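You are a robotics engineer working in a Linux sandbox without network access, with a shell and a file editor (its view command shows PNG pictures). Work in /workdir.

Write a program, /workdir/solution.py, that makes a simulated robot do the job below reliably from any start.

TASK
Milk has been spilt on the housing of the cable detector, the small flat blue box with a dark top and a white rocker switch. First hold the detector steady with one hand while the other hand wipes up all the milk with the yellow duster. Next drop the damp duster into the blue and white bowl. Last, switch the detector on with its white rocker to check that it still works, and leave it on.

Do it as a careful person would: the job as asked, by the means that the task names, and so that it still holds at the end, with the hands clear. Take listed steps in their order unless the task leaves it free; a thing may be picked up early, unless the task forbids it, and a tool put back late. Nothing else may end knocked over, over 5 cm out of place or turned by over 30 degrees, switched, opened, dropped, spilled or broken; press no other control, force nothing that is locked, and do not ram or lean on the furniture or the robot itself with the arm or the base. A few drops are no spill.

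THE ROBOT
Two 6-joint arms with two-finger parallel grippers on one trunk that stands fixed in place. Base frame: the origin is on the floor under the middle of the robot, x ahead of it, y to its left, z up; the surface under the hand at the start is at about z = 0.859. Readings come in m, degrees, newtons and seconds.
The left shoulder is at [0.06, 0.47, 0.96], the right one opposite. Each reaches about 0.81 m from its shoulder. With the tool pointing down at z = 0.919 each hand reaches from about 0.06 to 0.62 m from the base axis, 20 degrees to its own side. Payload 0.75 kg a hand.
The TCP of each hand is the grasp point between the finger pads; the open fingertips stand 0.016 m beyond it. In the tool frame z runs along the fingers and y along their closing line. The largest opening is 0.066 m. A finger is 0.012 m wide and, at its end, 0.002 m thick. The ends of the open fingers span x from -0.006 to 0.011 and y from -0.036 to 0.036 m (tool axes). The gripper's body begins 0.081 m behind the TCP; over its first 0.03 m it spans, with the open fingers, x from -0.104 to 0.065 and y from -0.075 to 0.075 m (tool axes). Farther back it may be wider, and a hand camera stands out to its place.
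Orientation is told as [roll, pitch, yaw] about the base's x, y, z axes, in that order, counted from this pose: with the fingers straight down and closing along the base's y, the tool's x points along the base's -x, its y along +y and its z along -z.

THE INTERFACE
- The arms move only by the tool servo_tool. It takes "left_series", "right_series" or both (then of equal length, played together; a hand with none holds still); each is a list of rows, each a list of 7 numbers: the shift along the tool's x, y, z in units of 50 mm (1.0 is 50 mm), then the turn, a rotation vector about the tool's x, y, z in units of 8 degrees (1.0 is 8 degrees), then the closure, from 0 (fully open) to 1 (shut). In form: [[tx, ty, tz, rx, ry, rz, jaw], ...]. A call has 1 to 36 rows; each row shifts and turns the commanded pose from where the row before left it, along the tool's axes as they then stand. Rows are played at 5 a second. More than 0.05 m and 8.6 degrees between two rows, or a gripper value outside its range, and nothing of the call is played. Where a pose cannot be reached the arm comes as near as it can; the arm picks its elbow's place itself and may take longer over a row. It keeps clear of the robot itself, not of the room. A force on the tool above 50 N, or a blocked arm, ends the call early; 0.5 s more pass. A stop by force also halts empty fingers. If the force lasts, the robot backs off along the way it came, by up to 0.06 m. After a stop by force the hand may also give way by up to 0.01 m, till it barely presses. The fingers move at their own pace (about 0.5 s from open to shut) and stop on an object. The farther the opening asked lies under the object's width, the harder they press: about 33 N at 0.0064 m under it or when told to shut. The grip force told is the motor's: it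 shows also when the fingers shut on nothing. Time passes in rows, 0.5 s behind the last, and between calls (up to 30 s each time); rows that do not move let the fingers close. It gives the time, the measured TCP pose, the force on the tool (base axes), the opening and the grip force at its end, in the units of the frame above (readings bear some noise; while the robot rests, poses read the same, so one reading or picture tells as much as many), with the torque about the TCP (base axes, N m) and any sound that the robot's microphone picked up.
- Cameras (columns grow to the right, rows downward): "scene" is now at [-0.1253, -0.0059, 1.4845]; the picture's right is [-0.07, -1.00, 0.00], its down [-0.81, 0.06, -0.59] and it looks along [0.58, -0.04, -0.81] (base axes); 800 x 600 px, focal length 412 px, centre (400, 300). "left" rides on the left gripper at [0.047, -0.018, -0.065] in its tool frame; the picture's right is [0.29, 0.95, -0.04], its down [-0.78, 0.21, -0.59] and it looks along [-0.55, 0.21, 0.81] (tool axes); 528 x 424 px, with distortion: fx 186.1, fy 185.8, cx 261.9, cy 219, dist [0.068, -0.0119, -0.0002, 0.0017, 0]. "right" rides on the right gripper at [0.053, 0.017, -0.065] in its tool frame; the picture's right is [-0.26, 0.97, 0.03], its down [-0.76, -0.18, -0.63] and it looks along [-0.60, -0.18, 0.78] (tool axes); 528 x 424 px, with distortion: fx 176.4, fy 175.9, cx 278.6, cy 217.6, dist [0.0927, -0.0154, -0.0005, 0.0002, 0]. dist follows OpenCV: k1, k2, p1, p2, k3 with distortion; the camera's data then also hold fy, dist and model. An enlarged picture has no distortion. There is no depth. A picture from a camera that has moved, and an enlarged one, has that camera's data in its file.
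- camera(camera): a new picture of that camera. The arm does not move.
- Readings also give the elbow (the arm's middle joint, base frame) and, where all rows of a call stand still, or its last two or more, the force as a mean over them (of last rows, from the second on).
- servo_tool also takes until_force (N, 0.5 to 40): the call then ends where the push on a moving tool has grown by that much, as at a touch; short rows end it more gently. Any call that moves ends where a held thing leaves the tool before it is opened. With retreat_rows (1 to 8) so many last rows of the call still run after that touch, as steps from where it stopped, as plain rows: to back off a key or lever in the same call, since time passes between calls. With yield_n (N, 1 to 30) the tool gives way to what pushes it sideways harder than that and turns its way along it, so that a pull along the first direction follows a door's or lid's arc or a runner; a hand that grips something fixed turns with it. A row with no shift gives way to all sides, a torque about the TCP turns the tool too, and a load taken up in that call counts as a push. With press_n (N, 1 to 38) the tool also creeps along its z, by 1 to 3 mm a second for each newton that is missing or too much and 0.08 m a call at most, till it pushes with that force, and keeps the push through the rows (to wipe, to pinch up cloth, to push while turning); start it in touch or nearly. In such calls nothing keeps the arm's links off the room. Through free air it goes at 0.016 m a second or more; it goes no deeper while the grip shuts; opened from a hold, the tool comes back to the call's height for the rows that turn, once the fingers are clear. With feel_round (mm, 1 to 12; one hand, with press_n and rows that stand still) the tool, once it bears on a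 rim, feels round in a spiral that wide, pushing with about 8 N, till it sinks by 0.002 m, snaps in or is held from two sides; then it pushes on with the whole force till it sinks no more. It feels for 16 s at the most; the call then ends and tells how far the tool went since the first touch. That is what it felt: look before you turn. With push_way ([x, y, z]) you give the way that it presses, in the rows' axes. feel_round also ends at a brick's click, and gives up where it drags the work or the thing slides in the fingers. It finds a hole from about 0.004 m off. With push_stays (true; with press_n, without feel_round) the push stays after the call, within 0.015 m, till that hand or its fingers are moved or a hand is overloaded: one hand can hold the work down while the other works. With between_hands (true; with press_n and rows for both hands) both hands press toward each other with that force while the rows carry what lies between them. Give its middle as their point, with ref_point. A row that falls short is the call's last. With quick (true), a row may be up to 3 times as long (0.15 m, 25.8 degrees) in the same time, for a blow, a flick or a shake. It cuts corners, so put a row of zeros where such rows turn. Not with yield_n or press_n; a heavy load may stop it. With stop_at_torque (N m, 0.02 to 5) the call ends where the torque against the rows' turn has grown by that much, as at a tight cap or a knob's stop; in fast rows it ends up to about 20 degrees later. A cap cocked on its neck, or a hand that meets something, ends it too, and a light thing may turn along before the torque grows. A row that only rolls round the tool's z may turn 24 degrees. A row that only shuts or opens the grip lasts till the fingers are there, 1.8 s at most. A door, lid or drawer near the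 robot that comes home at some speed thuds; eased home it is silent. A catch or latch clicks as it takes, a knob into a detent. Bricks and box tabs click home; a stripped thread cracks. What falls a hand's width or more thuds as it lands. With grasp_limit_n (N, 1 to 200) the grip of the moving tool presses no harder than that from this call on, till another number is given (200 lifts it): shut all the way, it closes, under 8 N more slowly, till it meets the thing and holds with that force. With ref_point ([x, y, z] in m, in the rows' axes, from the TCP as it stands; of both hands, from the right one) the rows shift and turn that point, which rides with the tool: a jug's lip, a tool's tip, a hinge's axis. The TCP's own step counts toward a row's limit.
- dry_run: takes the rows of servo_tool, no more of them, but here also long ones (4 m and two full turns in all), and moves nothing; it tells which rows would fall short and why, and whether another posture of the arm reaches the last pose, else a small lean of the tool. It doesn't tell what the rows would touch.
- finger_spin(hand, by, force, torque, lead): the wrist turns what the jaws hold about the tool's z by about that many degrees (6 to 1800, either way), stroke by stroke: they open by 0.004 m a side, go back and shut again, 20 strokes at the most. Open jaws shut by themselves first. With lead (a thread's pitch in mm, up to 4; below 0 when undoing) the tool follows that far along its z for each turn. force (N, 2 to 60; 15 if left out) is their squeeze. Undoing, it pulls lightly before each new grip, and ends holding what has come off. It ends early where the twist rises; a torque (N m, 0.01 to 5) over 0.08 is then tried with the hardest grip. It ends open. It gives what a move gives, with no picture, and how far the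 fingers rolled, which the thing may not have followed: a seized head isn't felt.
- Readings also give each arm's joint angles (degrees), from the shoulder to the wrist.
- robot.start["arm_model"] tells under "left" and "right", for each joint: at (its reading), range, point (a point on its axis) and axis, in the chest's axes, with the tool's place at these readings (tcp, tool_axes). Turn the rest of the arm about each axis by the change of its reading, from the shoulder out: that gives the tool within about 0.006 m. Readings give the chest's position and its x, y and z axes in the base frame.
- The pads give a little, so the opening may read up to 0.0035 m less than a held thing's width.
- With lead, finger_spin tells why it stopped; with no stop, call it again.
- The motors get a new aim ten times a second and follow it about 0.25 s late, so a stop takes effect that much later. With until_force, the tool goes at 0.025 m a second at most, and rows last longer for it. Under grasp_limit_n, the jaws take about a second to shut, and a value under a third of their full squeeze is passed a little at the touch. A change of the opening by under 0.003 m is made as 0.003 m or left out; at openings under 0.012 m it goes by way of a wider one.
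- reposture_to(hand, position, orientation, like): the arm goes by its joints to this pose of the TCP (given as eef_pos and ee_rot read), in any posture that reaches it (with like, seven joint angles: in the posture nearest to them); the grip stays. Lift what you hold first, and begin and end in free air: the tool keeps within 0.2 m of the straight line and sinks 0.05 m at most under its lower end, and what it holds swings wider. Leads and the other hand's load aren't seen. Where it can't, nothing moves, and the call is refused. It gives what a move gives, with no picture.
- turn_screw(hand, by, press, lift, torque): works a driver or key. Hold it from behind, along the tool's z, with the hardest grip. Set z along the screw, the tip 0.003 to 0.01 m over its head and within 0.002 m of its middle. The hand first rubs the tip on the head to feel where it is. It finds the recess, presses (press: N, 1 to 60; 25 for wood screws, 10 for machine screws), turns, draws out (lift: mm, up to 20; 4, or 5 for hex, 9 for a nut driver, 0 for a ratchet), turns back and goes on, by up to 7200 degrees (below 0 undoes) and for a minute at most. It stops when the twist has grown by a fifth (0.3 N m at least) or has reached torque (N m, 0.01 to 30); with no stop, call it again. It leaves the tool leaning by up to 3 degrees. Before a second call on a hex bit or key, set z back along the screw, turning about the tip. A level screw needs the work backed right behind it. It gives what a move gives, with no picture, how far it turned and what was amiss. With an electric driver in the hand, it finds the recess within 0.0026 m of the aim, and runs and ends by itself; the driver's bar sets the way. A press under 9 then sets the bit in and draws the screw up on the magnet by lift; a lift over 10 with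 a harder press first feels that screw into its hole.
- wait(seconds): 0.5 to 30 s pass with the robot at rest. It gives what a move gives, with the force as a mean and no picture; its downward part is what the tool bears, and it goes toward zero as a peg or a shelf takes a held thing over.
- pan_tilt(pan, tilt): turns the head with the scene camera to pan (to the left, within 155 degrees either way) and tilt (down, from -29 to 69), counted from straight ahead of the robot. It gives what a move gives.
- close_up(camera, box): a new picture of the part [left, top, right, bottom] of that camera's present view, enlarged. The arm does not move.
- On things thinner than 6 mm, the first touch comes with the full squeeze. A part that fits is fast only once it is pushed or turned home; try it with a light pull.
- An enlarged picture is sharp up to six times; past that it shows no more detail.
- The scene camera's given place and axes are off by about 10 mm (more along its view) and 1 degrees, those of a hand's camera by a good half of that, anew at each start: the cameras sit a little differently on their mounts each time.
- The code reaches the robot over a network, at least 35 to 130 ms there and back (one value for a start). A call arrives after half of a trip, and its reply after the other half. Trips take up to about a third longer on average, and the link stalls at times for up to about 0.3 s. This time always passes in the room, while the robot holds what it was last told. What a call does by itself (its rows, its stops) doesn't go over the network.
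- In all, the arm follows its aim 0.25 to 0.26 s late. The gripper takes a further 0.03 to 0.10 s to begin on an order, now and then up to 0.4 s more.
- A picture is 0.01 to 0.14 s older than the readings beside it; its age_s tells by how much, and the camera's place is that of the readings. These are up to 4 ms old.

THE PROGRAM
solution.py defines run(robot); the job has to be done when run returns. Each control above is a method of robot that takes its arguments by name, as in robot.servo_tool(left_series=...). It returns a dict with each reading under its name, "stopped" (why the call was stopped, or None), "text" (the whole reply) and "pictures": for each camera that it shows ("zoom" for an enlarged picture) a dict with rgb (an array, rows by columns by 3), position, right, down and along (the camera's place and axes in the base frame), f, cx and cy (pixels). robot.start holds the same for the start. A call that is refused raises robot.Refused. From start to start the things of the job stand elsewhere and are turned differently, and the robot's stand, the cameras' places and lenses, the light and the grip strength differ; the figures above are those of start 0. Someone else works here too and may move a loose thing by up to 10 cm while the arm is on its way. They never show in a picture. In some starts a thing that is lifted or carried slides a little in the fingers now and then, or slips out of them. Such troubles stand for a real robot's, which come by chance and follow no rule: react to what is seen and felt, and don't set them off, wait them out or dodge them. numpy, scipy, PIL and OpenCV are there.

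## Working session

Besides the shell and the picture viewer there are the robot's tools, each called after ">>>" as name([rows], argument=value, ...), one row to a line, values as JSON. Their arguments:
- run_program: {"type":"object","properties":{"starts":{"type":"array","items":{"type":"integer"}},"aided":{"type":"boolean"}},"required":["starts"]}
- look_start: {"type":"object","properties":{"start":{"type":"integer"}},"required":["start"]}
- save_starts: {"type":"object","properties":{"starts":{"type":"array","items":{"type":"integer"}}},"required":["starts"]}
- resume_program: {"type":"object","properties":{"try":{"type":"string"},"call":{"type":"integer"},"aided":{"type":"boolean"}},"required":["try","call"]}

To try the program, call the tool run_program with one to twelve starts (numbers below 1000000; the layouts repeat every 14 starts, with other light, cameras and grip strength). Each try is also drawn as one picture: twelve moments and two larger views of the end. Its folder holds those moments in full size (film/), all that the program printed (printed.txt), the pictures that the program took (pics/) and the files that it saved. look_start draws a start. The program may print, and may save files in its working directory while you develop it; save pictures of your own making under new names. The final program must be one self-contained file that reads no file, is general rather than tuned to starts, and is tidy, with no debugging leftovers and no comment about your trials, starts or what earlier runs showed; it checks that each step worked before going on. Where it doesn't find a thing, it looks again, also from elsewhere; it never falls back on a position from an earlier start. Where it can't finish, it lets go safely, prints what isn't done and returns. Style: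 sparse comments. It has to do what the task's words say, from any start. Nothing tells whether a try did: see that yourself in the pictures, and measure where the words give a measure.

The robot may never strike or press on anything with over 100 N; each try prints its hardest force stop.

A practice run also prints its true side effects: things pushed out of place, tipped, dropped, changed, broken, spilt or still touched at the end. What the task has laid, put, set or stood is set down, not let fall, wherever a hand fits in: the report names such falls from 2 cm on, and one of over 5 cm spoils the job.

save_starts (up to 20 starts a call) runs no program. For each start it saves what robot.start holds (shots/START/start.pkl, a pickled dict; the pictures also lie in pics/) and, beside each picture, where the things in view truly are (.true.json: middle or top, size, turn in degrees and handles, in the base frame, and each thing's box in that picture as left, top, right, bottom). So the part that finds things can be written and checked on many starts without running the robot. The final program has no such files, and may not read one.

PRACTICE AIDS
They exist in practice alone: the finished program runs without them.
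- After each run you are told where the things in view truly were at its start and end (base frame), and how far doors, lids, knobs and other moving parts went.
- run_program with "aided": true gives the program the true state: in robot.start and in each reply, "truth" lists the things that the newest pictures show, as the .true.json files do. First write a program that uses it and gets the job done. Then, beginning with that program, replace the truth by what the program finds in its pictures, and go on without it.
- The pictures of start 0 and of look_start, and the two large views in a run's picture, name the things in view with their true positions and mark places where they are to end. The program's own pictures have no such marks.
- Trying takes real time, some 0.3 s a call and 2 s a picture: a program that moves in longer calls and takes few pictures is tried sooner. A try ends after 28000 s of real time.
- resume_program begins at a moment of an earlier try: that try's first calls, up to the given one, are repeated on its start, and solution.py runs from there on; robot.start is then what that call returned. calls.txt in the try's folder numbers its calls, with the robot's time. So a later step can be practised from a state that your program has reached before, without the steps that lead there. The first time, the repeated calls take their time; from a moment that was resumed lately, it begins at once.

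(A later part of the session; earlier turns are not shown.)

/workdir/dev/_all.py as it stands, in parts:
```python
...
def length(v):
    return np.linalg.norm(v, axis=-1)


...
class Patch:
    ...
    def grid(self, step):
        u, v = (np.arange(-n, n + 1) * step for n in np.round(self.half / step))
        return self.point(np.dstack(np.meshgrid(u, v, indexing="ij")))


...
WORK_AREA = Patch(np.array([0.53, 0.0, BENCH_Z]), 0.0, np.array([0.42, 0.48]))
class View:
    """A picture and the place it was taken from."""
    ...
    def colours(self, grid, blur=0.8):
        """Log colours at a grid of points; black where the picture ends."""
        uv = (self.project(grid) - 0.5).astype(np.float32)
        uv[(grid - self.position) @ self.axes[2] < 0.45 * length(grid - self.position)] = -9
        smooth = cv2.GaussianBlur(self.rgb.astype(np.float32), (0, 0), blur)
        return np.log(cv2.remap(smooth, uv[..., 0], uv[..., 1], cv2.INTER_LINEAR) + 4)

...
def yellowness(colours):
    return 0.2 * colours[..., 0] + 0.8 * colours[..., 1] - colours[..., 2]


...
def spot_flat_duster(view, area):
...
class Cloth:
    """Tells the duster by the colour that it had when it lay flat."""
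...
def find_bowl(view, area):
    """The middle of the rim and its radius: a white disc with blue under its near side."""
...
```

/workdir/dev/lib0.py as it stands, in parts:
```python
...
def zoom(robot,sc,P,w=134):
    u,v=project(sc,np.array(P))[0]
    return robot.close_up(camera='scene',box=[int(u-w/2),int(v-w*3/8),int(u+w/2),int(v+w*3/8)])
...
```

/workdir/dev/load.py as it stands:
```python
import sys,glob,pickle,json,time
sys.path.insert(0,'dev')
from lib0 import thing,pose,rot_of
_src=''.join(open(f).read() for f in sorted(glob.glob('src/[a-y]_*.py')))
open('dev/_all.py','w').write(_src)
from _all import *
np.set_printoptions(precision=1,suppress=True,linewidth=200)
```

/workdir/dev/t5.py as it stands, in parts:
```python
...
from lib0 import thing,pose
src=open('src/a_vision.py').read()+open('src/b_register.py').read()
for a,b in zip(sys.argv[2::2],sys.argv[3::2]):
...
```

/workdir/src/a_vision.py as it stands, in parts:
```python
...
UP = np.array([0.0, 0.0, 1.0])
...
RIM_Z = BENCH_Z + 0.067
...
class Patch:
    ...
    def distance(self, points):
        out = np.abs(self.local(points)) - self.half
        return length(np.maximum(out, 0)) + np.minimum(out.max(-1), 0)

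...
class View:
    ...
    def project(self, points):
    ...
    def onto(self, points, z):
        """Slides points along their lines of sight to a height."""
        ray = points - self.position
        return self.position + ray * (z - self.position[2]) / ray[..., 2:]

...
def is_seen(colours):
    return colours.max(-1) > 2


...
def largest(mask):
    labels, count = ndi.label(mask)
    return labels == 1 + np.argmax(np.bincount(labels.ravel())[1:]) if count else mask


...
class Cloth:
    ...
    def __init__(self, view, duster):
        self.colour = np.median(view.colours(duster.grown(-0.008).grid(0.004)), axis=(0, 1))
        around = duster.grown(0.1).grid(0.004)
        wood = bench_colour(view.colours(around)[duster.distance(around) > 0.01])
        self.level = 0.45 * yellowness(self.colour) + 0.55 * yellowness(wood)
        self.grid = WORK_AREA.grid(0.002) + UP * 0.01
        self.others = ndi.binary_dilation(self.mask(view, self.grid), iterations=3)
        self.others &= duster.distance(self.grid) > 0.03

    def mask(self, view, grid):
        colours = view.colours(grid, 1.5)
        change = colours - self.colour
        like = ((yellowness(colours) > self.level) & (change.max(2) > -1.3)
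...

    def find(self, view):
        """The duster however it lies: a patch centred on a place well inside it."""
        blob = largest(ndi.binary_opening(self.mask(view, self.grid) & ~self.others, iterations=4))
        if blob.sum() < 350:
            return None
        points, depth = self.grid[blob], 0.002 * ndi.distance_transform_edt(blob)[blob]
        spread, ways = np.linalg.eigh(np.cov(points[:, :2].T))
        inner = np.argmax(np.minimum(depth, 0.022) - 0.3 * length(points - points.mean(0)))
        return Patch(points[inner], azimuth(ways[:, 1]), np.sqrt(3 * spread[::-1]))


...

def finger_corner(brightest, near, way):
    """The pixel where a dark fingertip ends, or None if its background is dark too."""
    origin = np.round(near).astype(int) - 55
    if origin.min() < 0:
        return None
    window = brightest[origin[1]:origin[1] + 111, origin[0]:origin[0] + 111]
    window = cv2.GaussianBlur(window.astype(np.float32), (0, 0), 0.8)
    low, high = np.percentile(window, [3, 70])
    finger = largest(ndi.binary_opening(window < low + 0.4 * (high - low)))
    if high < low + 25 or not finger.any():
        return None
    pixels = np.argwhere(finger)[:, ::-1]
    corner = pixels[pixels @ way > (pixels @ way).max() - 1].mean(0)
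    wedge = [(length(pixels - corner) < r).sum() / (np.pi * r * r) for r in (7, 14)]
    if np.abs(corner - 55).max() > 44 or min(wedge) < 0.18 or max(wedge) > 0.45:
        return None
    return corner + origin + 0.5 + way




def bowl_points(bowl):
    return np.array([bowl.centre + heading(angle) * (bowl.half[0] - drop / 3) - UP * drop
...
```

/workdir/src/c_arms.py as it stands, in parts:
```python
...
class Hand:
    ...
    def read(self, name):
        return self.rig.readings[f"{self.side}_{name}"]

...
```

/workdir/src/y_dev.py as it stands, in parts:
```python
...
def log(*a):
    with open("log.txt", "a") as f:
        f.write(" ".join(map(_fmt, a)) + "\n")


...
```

View /workdir/dev/v.png

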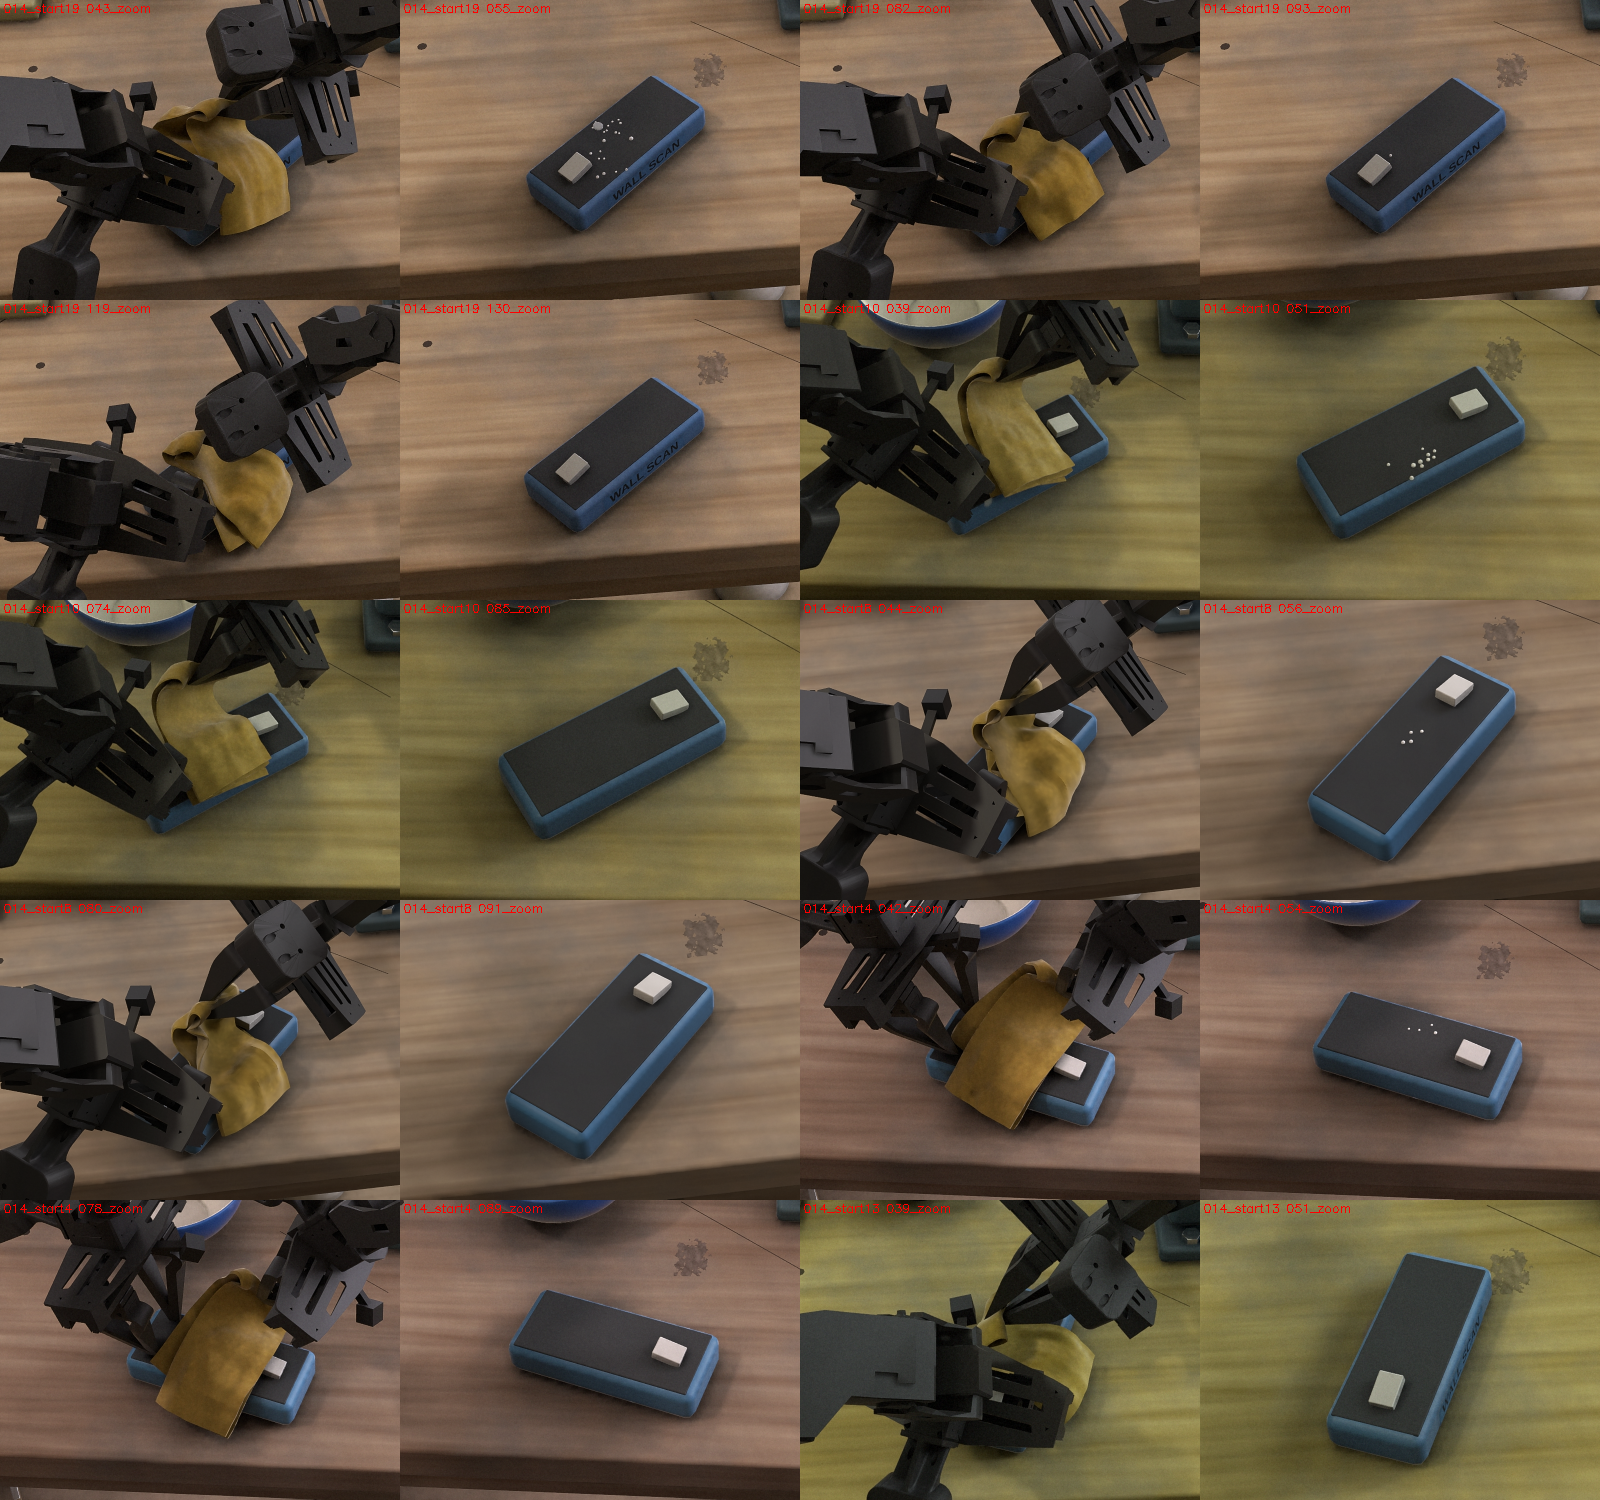

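```bash
cd /workdir && for d in runs/01[34]_start*; do echo -n "$(basename $d): "; grep "^  \." $d/log.txt | grep -o "<[lr] .* w 0.00[1-9][0-9]* [0-9.]*" | awk '{print $1,$(NF-1),int($NF/3)*3}' | uniq -c | awk '{printf "%s×(%s %s %s) ",$1,$2,$3,$4}'; echo; done; cat dev/t7.py | head -30
```

```text
013_start0: 1×(<r 0.0062 15) 1×(<r 0.0028 33) 2×(<r 0.0028 30) 1×(<r 0.0028 33) 1×(<r 0.0028 30) 1×(<r 0.0028 33) 2×(<r 0.0028 30) 1×(<r 0.0028 33) 2×(<r 0.0028 30) 1×(<r 0.0028 33) 1×(<r 0.0028 30) 1×(<r 0.0028 33) 2×(<r 0.0028 30) 2×(<r 0.0028 33) 1×(<l 0.0031 30) 2×(<l 0.0031 33) 
013_start2: 1×(<r 0.0073 12) 2×(<r 0.0068 9) 15×(<r 0.0031 21) 
013_start3: 1×(<r 0.0034 33) 1×(<r 0.0034 30) 3×(<r 0.0034 33) 2×(<r 0.0034 30) 3×(<r 0.0034 33) 1×(<r 0.0034 30) 6×(<l 0.003 30) 
013_start7: 12×(<r 0.0032 12) 
014_start1: 3×(<r 0.0033 12) 6×(<r 0.003 12) 1×(<r 0.0033 12) 2×(<r 0.003 12) 3×(<l 0.003 30) 
014_start10: 1×(<r 0.0036 6) 36×(<r 0.0033 6) 
014_start11: 12×(<r 0.0033 9) 
014_start12: 1×(<r 0.0034 33) 1×(<r 0.0031 33) 1×(<r 0.0031 30) 1×(<r 0.0029 33) 1×(<r 0.0029 30) 1×(<r 0.0029 33) 3×(<r 0.0029 30) 1×(<r 0.0029 33) 1×(<l 0.0034 30) 1×(<l 0.0031 33) 1×(<l 0.0031 30) 1×(<l 0.0031 33) 1×(<l 0.0031 30) 
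014_start13: 1×(<r 0.0059 21) 2×(<r 0.0054 21) 8×(<r 0.0031 12) 1×(<l 0.0037 33) 1×(<l 0.0036 33) 1×(<l 0.0036 30) 1×(<l 0.0036 33) 
014_start19: 1×(<r 0.0066 15) 23×(<r 0.0034 6) 1×(<l 0.0029 33) 1×(<l 0.0029 30) 1×(<l 0.0029 33) 
014_start4: 3×(<r 0.0027 33) 1×(<r 0.0027 30) 2×(<r 0.0027 33) 1×(<r 0.0027 30) 1×(<r 0.0027 33) 1×(<r 0.0027 30) 3×(<r 0.0027 33) 1×(<r 0.0027 30) 3×(<r 0.0027 33) 1×(<r 0.0027 30) 1×(<r 0.0027 33) 1×(<r 0.0027 30) 
014_start6: 5×(<r 0.0032 12) 2×(<r 0.0032 9) 1×(<r 0.0032 12) 1×(<r 0.0032 9) 1×(<r 0.0031 9) 1×(<r 0.0031 12) 1×(<r 0.0031 9) 1×(<r 0.0031 12) 
014_start8: 9×(<r 0.003 27) 1×(<r 0.0027 27) 6×(<r 0.003 27) 3×(<r 0.0027 27) 3×(<l 0.0032 27) 
014_start9: 11×(<r 0.0032 6) 
from load import *
import _all
_all.log=lambda *a:print('   ',*map(_all._fmt,a))
def V(f):
    p=json.load(open(f[:-4]+'.json'));p['rgb']=cv2.imread(f)[...,::-1].copy();return View(p)
for s in (0,5,7):
    F=sorted(glob.glob(f'runs/012_start{s}/pics/*zoom.png'))
    wide=V(F[0]);g=spot_plate(wide,WORK_AREA);du=spot_flat_duster(wide,WORK_AREA);cl=Cloth(wide,du)
    print(s,_all._fmt(du),_all._fmt(cl.find(wide)),cl.others.sum())
    h=cl.find(V(F[14]));print('in bowl',h and _all._fmt(h),_all._fmt(find_bowl(V(F[14]),WORK_AREA)),'hang',cl.hang(V(F[3]),at_height(du.centre,{0:1.04,5:1.053,7:1.042}[s])))
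    for i in (1,7,-1):
        v=V(F[i]);p=fit_plate(v,spot_plate(v,square(g.centre,.13)));p,r=find_rocker(v,p);m,l=read_plate(v,p,r);print(_all._fmt(p),p.local(r.centre)*1e3,len(m),l)
```

```bash
cd /workdir && cat > dev/runlib.py <<'E'
from load import *
import _all,re,os
_all.log=lambda *a:None
def V(f):
    p=json.load(open(f[:-4]+'.json'));p['rgb']=cv2.imread(f)[...,::-1].copy();return View(p)
def surveys(run):
    F=sorted(glob.glob(f'{run}/pics/*.png'))
    return [F[i+1] for i,f in enumerate(F) if f.endswith('scene.png') and i>2]
E
cat > dev/t8.py <<'E'
from runlib import *
tiles=[]
for run in sorted(glob.glob('runs/01[234]_start*')):
    S=surveys(run);out=[]
    for f in (S[0],S[-1]):
        v=V(f);b=find_bowl(v,WORK_AREA)
        g=b.grid(.002);c=v.colours(g,1.2);op=(length(g-b.centre)<b.half[0]-.008)
        y=yellowness(c)
        out.append((np.percentile(y[op],[2,20,50,98,100]).round(2).tolist(),[int(ndi.binary_opening(op&(y>t)).sum()*4) for t in (.5,.7)]))
    v=V(S[0]);cl=Cloth(v,spot_flat_duster(v,WORK_AREA))
    print(run[5:],*out,round(float(yellowness(cl.colour)),2),round(float(cl.level),2))
E
python3 dev/t8.py 2>&1 | sed 's/0000[0-9]*//g; s/9999[0-9]*//g'
```

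```text
012_start0 ([0.1, 0.11, 0.13, 0.15, 0.16], [0, 0]) ([0.1, 0.11, 0.13, 0.15, 0.16], [0, 0]) 0.72 0.48
012_start5 ([0.14, 0.16, 0.2, 0.23, 0.24], [0, 0]) ([0.14, 0.16, 0.2, 0.23, 0.24], [0, 0]) 0.96 0.64
012_start7 ([0.03, 0.04, 0.07, 0.1, 0.11], [0, 0]) ([0.03, 0.04, 0.07, 0.1, 0.11], [0, 0]) 0.72 0.56
013_start0 ([0.1, 0.11, 0.13, 0.16, 0.16], [0, 0]) ([0.1, 0.12, 0.2, 0.77, 0.98], [3640, 768]) 0.72 0.48
013_start2 ([0.03, 0.04, 0.09, 0.12, 0.13], [0, 0]) ([0.03, 0.1, 0.19, 0.89, 1.44], [6912, 4772]) 0.74 0.43
013_start3 ([-0.01, 0.01, 0.08, 0.12, 0.13], [0, 0]) ([0.0, 0.13, 0.17, 1.07, 1.29], [6264, 4892]) 0.79 0.46
013_start7 ([0.03, 0.04, 0.08, 0.11, 0.11], [0, 0]) ([0.04, 0.07, 0.17, 0.85, 0.94], [6988, 5552]) 0.72 0.56
014_start1 ([0.01, 0.03, 0.1, 0.13, 0.13], [0, 0]) ([0.02, 0.05, 0.14, 0.89, 1.3], [928, 532]) 0.96 0.62
014_start10 ([0.12, 0.15, 0.22, 0.25, 0.26], [0, 0]) ([0.12, 0.15, 0.22, 0.25, 0.26], [0, 0]) 0.76 0.6
014_start11 ([0.19, 0.21, 0.27, 0.3, 0.31], [0, 0]) ([0.19, 0.24, 0.32, 1.03, 1.18], [4176, 3772]) 0.89 0.67
014_start12 ([0.11, 0.13, 0.17, 0.2, 0.2], [0, 0]) ([0.12, 0.15, 0.22, 1.54, 1.73], [4940, 3572]) 0.93 0.68
014_start13 ([0.07, 0.1, 0.16, 0.19, 0.2], [0, 0]) ([0.09, 0.17, 0.32, 1.15, 1.4], [4744, 2352]) 0.79 0.63
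014_start19 ([0.04, 0.06, 0.12, 0.16, 0.16], [0, 0]) ([0.06, 0.19, 0.52, 1.13, 1.36], [8356, 5508]) 0.76 0.48
014_start4 ([0.03, 0.05, 0.1, 0.13, 0.14], [0, 0]) ([0.03, 0.07, 0.16, 0.79, 1.01], [5128, 2988]) 0.67 0.4
014_start6 ([0.02, 0.03, 0.07, 0.1, 0.11], [0, 0]) ([0.02, 0.08, 0.11, 0.84, 1.01], [3508, 1724]) 0.7 0.44
014_start8 ([0.05, 0.07, 0.13, 0.16, 0.16], [0, 0]) ([0.05, 0.08, 0.16, 0.71, 1.12], [1944, 332]) 0.67 0.42
Traceback (most recent call last):
  File "/workdir/dev/t8.py", line 7, in <module>
    g=b.grid(.002);c=v.colours(g,1.2);op=(length(g-b.centre)<b.half[0]-.008)
      ^^^^^^
AttributeError: 'NoneType' object has no attribute 'grid'
```

```bash
cd /workdir && python3 - <<'E'
p='src/a_vision.py';s=open(p).read()
s=s.replace('''        self.others = ndi.binary_dilation(self.mask(view, self.grid), iterations=3)
        self.others &= duster.distance(self.grid) > 0.03

    def mask(self, view, grid):
        colours = view.colours(grid, 1.5)
''','''        self.others = ndi.binary_dilation(self.alike(view), iterations=3)
        self.others &= duster.distance(self.grid) > 0.03

    def alike(self, view):
        colours = view.colours(self.grid, 1.5)
''')
s=s.replace('''    def find(self, view):
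        """The duster however it lies: a patch centred on a place well inside it."""
        blob = largest(ndi.binary_opening(self.mask(view, self.grid) & ~self.others, iterations=4))
''','''    def blob(self, view):
        return largest(ndi.binary_opening(self.alike(view) & ~self.others, iterations=4))

    def outside(self, view, bowl, height):
        """Where the duster shows but can't be in the bowl, nor up to that height above it."""
        points = self.grid[self.blob(view)]
        offsets = np.array([view.onto(points, RIM_Z + up) - bowl.centre - UP * up
                            for up in np.linspace(0, height, 6)])
        return offsets[0, length(offsets).min(0) > bowl.half[0] + 0.005]

    def find(self, view):
        """The duster however it lies: a patch centred on a place well inside it."""
        blob = self.blob(view)
''')
s=s.replace('''def finger_corner(''','''def yellow_in_bowl(view, bowl):
    grid = bowl.grid(0.002)
    colours = view.colours(grid, 1.2)
    opening = (length(grid - bowl.centre) < bowl.half[0] - 0.008) & is_seen(colours)
    if not opening.any():
        return False
    white = max(0, np.percentile(yellowness(colours[opening]), 15))
    log("yellow in bowl", int(ndi.binary_opening(opening & (yellowness(colours) > white + 0.3)).sum()))  #dev
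    return ndi.binary_opening(opening & (yellowness(colours) > white + 0.3)).sum() > 100


def finger_corner(''')
s=s.replace("    return corner + origin + 0.5 + way\n\n\n\n\n","    return corner + origin + 0.5 + way\n\n\n")
open(p,'w').write(s)
E
cat > dev/t8.py <<'E'
from runlib import *
for run in sorted(glob.glob('runs/01[34]_start*')):
    S=surveys(run);v=V(S[0]);cl=Cloth(v,spot_flat_duster(v,WORK_AREA));b=find_bowl(V(S[1]),WORK_AREA)
    out=[]
    for f in sorted(glob.glob(run+'/pics/*zoom.png')):
        v=V(f)
        if length(v.project(b.centre)-np.array(v.rgb.shape[1::-1])/2)<45 and v.focal[0]>1400:
            out.append((f[-12:-9],len(cl.outside(v,b,.08)),len(cl.outside(v,b,.03)),int(yellow_in_bowl(v,b))))
    print(run[5:],cl.others.sum(),out[:4],[int(cl.blob(V(f)).sum()) for f in S][:6])
E
python3 dev/t8.py; cat dev/t6.py
```

```text
013_start0 11728 [] [4384, 4649, 4645, 4248, 1021, 1065]
013_start2 5398 [('090', 0, 0, 1), ('095', 0, 0, 1)] [4372, 3915, 3882, 4004, 2130, 2089]
013_start3 6364 [] [4536, 5164, 2069, 2070]
013_start7 8088 [] [4341, 3323, 2062, 2056]
014_start1 6941 [] [4197, 4148, 153, 97, 50]
014_start10 6129 [] [4125, 3135, 3079, 2939, 2952, 2966]
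014_start11 11365 [] [4200, 3895, 1209, 1209]
014_start12 7921 [] [4023, 4291, 693, 657]
014_start13 10136 [] [4218, 4473, 503, 478]
014_start19 2633 [] [4040, 4683, 4704, 4201, 4211, 4214]
014_start4 14764 [] [4335, 4478, 4469, 4556, 1754, 1747]
014_start6 14061 [] [4125, 3799, 1222, 1223]
014_start8 4910 [] [4560, 5123, 5117, 5020, 630, 629]
014_start9 6598 [] [4442, 3385, 1200, 1201]
from load import *
import _all
_all.log=lambda *a:print(*map(_all._fmt,a))
class Fake: pass
for s in range(14):
    d=pickle.load(open(f'shots/{s}/start.pkl','rb'));d['truth']=json.load(open(f'shots/{s}/pics/000_scene.true.json'))
    r=Fake();r.start=d;j=Job(r)
    det,du,bo,sw=(thing(d,n) for n in('cable detector','yellow duster','cereal bowl','cable detector switch'))
    c=at_height(det['centre'],PLATE_Z);j.plate=Patch(c,azimuth(np.array(sw['centre'])-c),PLATE_HALF);j.rocker=np.array([.045,0])
    j.duster=j.home=Patch(at_height(du['centre'],BENCH_Z+.003),90.,DUSTER_HALF)
    j.bowl=square(at_height(bo['centre'],RIM_Z),bo['size'][0]/2)
    j.obstacles=cKDTree(bowl_points(j.bowl))
    t=time.time();print(s,_all._fmt(j.plate))
    try:j.plan_wipe()
    except Failed as e:print(e)
    (o,g),c=cheapest(j.exchanges(j.right,j.left));print('  ho %.1f'%c,describe(j.right,o),describe(j.left,g),round(gap_between(j.right.balls(o,1),j.left.balls(g,0)),3))
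    p,c=cheapest(j.drops(j.left));print('  drop %.1f'%c,describe(j.left,p),'right %.1f'%cheapest(j.drops(j.right))[1],'t %.1f'%(time.time()-t))
```

```bash
cd /workdir && sed -i 's/<45 and v.focal\[0\]>1400/<70/' dev/t8.py && python3 dev/t8.py | cut -c1-200
```

```text
013_start0 11728 [('102', 0, 0, 1), ('106', 0, 0, 1)] [4384, 4649, 4645, 4248, 1021, 1065]
013_start2 5398 [('090', 0, 0, 1), ('095', 0, 0, 1)] [4372, 3915, 3882, 4004, 2130, 2089]
013_start3 6364 [('070', 0, 0, 1), ('075', 0, 0, 1)] [4536, 5164, 2069, 2070]
013_start7 8088 [('056', 0, 0, 1), ('061', 0, 0, 1)] [4341, 3323, 2062, 2056]
014_start1 6941 [('070', 0, 0, 1), ('075', 0, 0, 1)] [4197, 4148, 153, 97, 50]
014_start10 6129 [('090', 0, 473, 1), ('100', 0, 391, 1), ('110', 0, 209, 1), ('120', 0, 286, 1)] [4125, 3135, 3079, 2939, 2952, 2966]
014_start11 11365 [('059', 0, 0, 1), ('064', 0, 0, 1)] [4200, 3895, 1209, 1209]
014_start12 7921 [('069', 0, 0, 1), ('074', 0, 0, 1)] [4023, 4291, 693, 657]
014_start13 10136 [('067', 0, 0, 1), ('072', 0, 0, 1)] [4218, 4473, 503, 478]
014_start19 2633 [('144', 0, 0, 1), ('148', 0, 0, 1)] [4040, 4683, 4704, 4201, 4211, 4214]
014_start4 14764 [('096', 0, 0, 1), ('101', 0, 0, 1)] [4335, 4478, 4469, 4556, 1754, 1747]
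014_start6 14061 [('058', 0, 0, 1), ('063', 0, 0, 1)] [4125, 3799, 1222, 1223]
014_start8 4910 [('107', 0, 0, 1), ('111', 0, 0, 1)] [4560, 5123, 5117, 5020, 630, 629]
014_start9 6598 [('058', 0, 0, 1), ('063', 0, 0, 1)] [4442, 3385, 1200, 1201]
```

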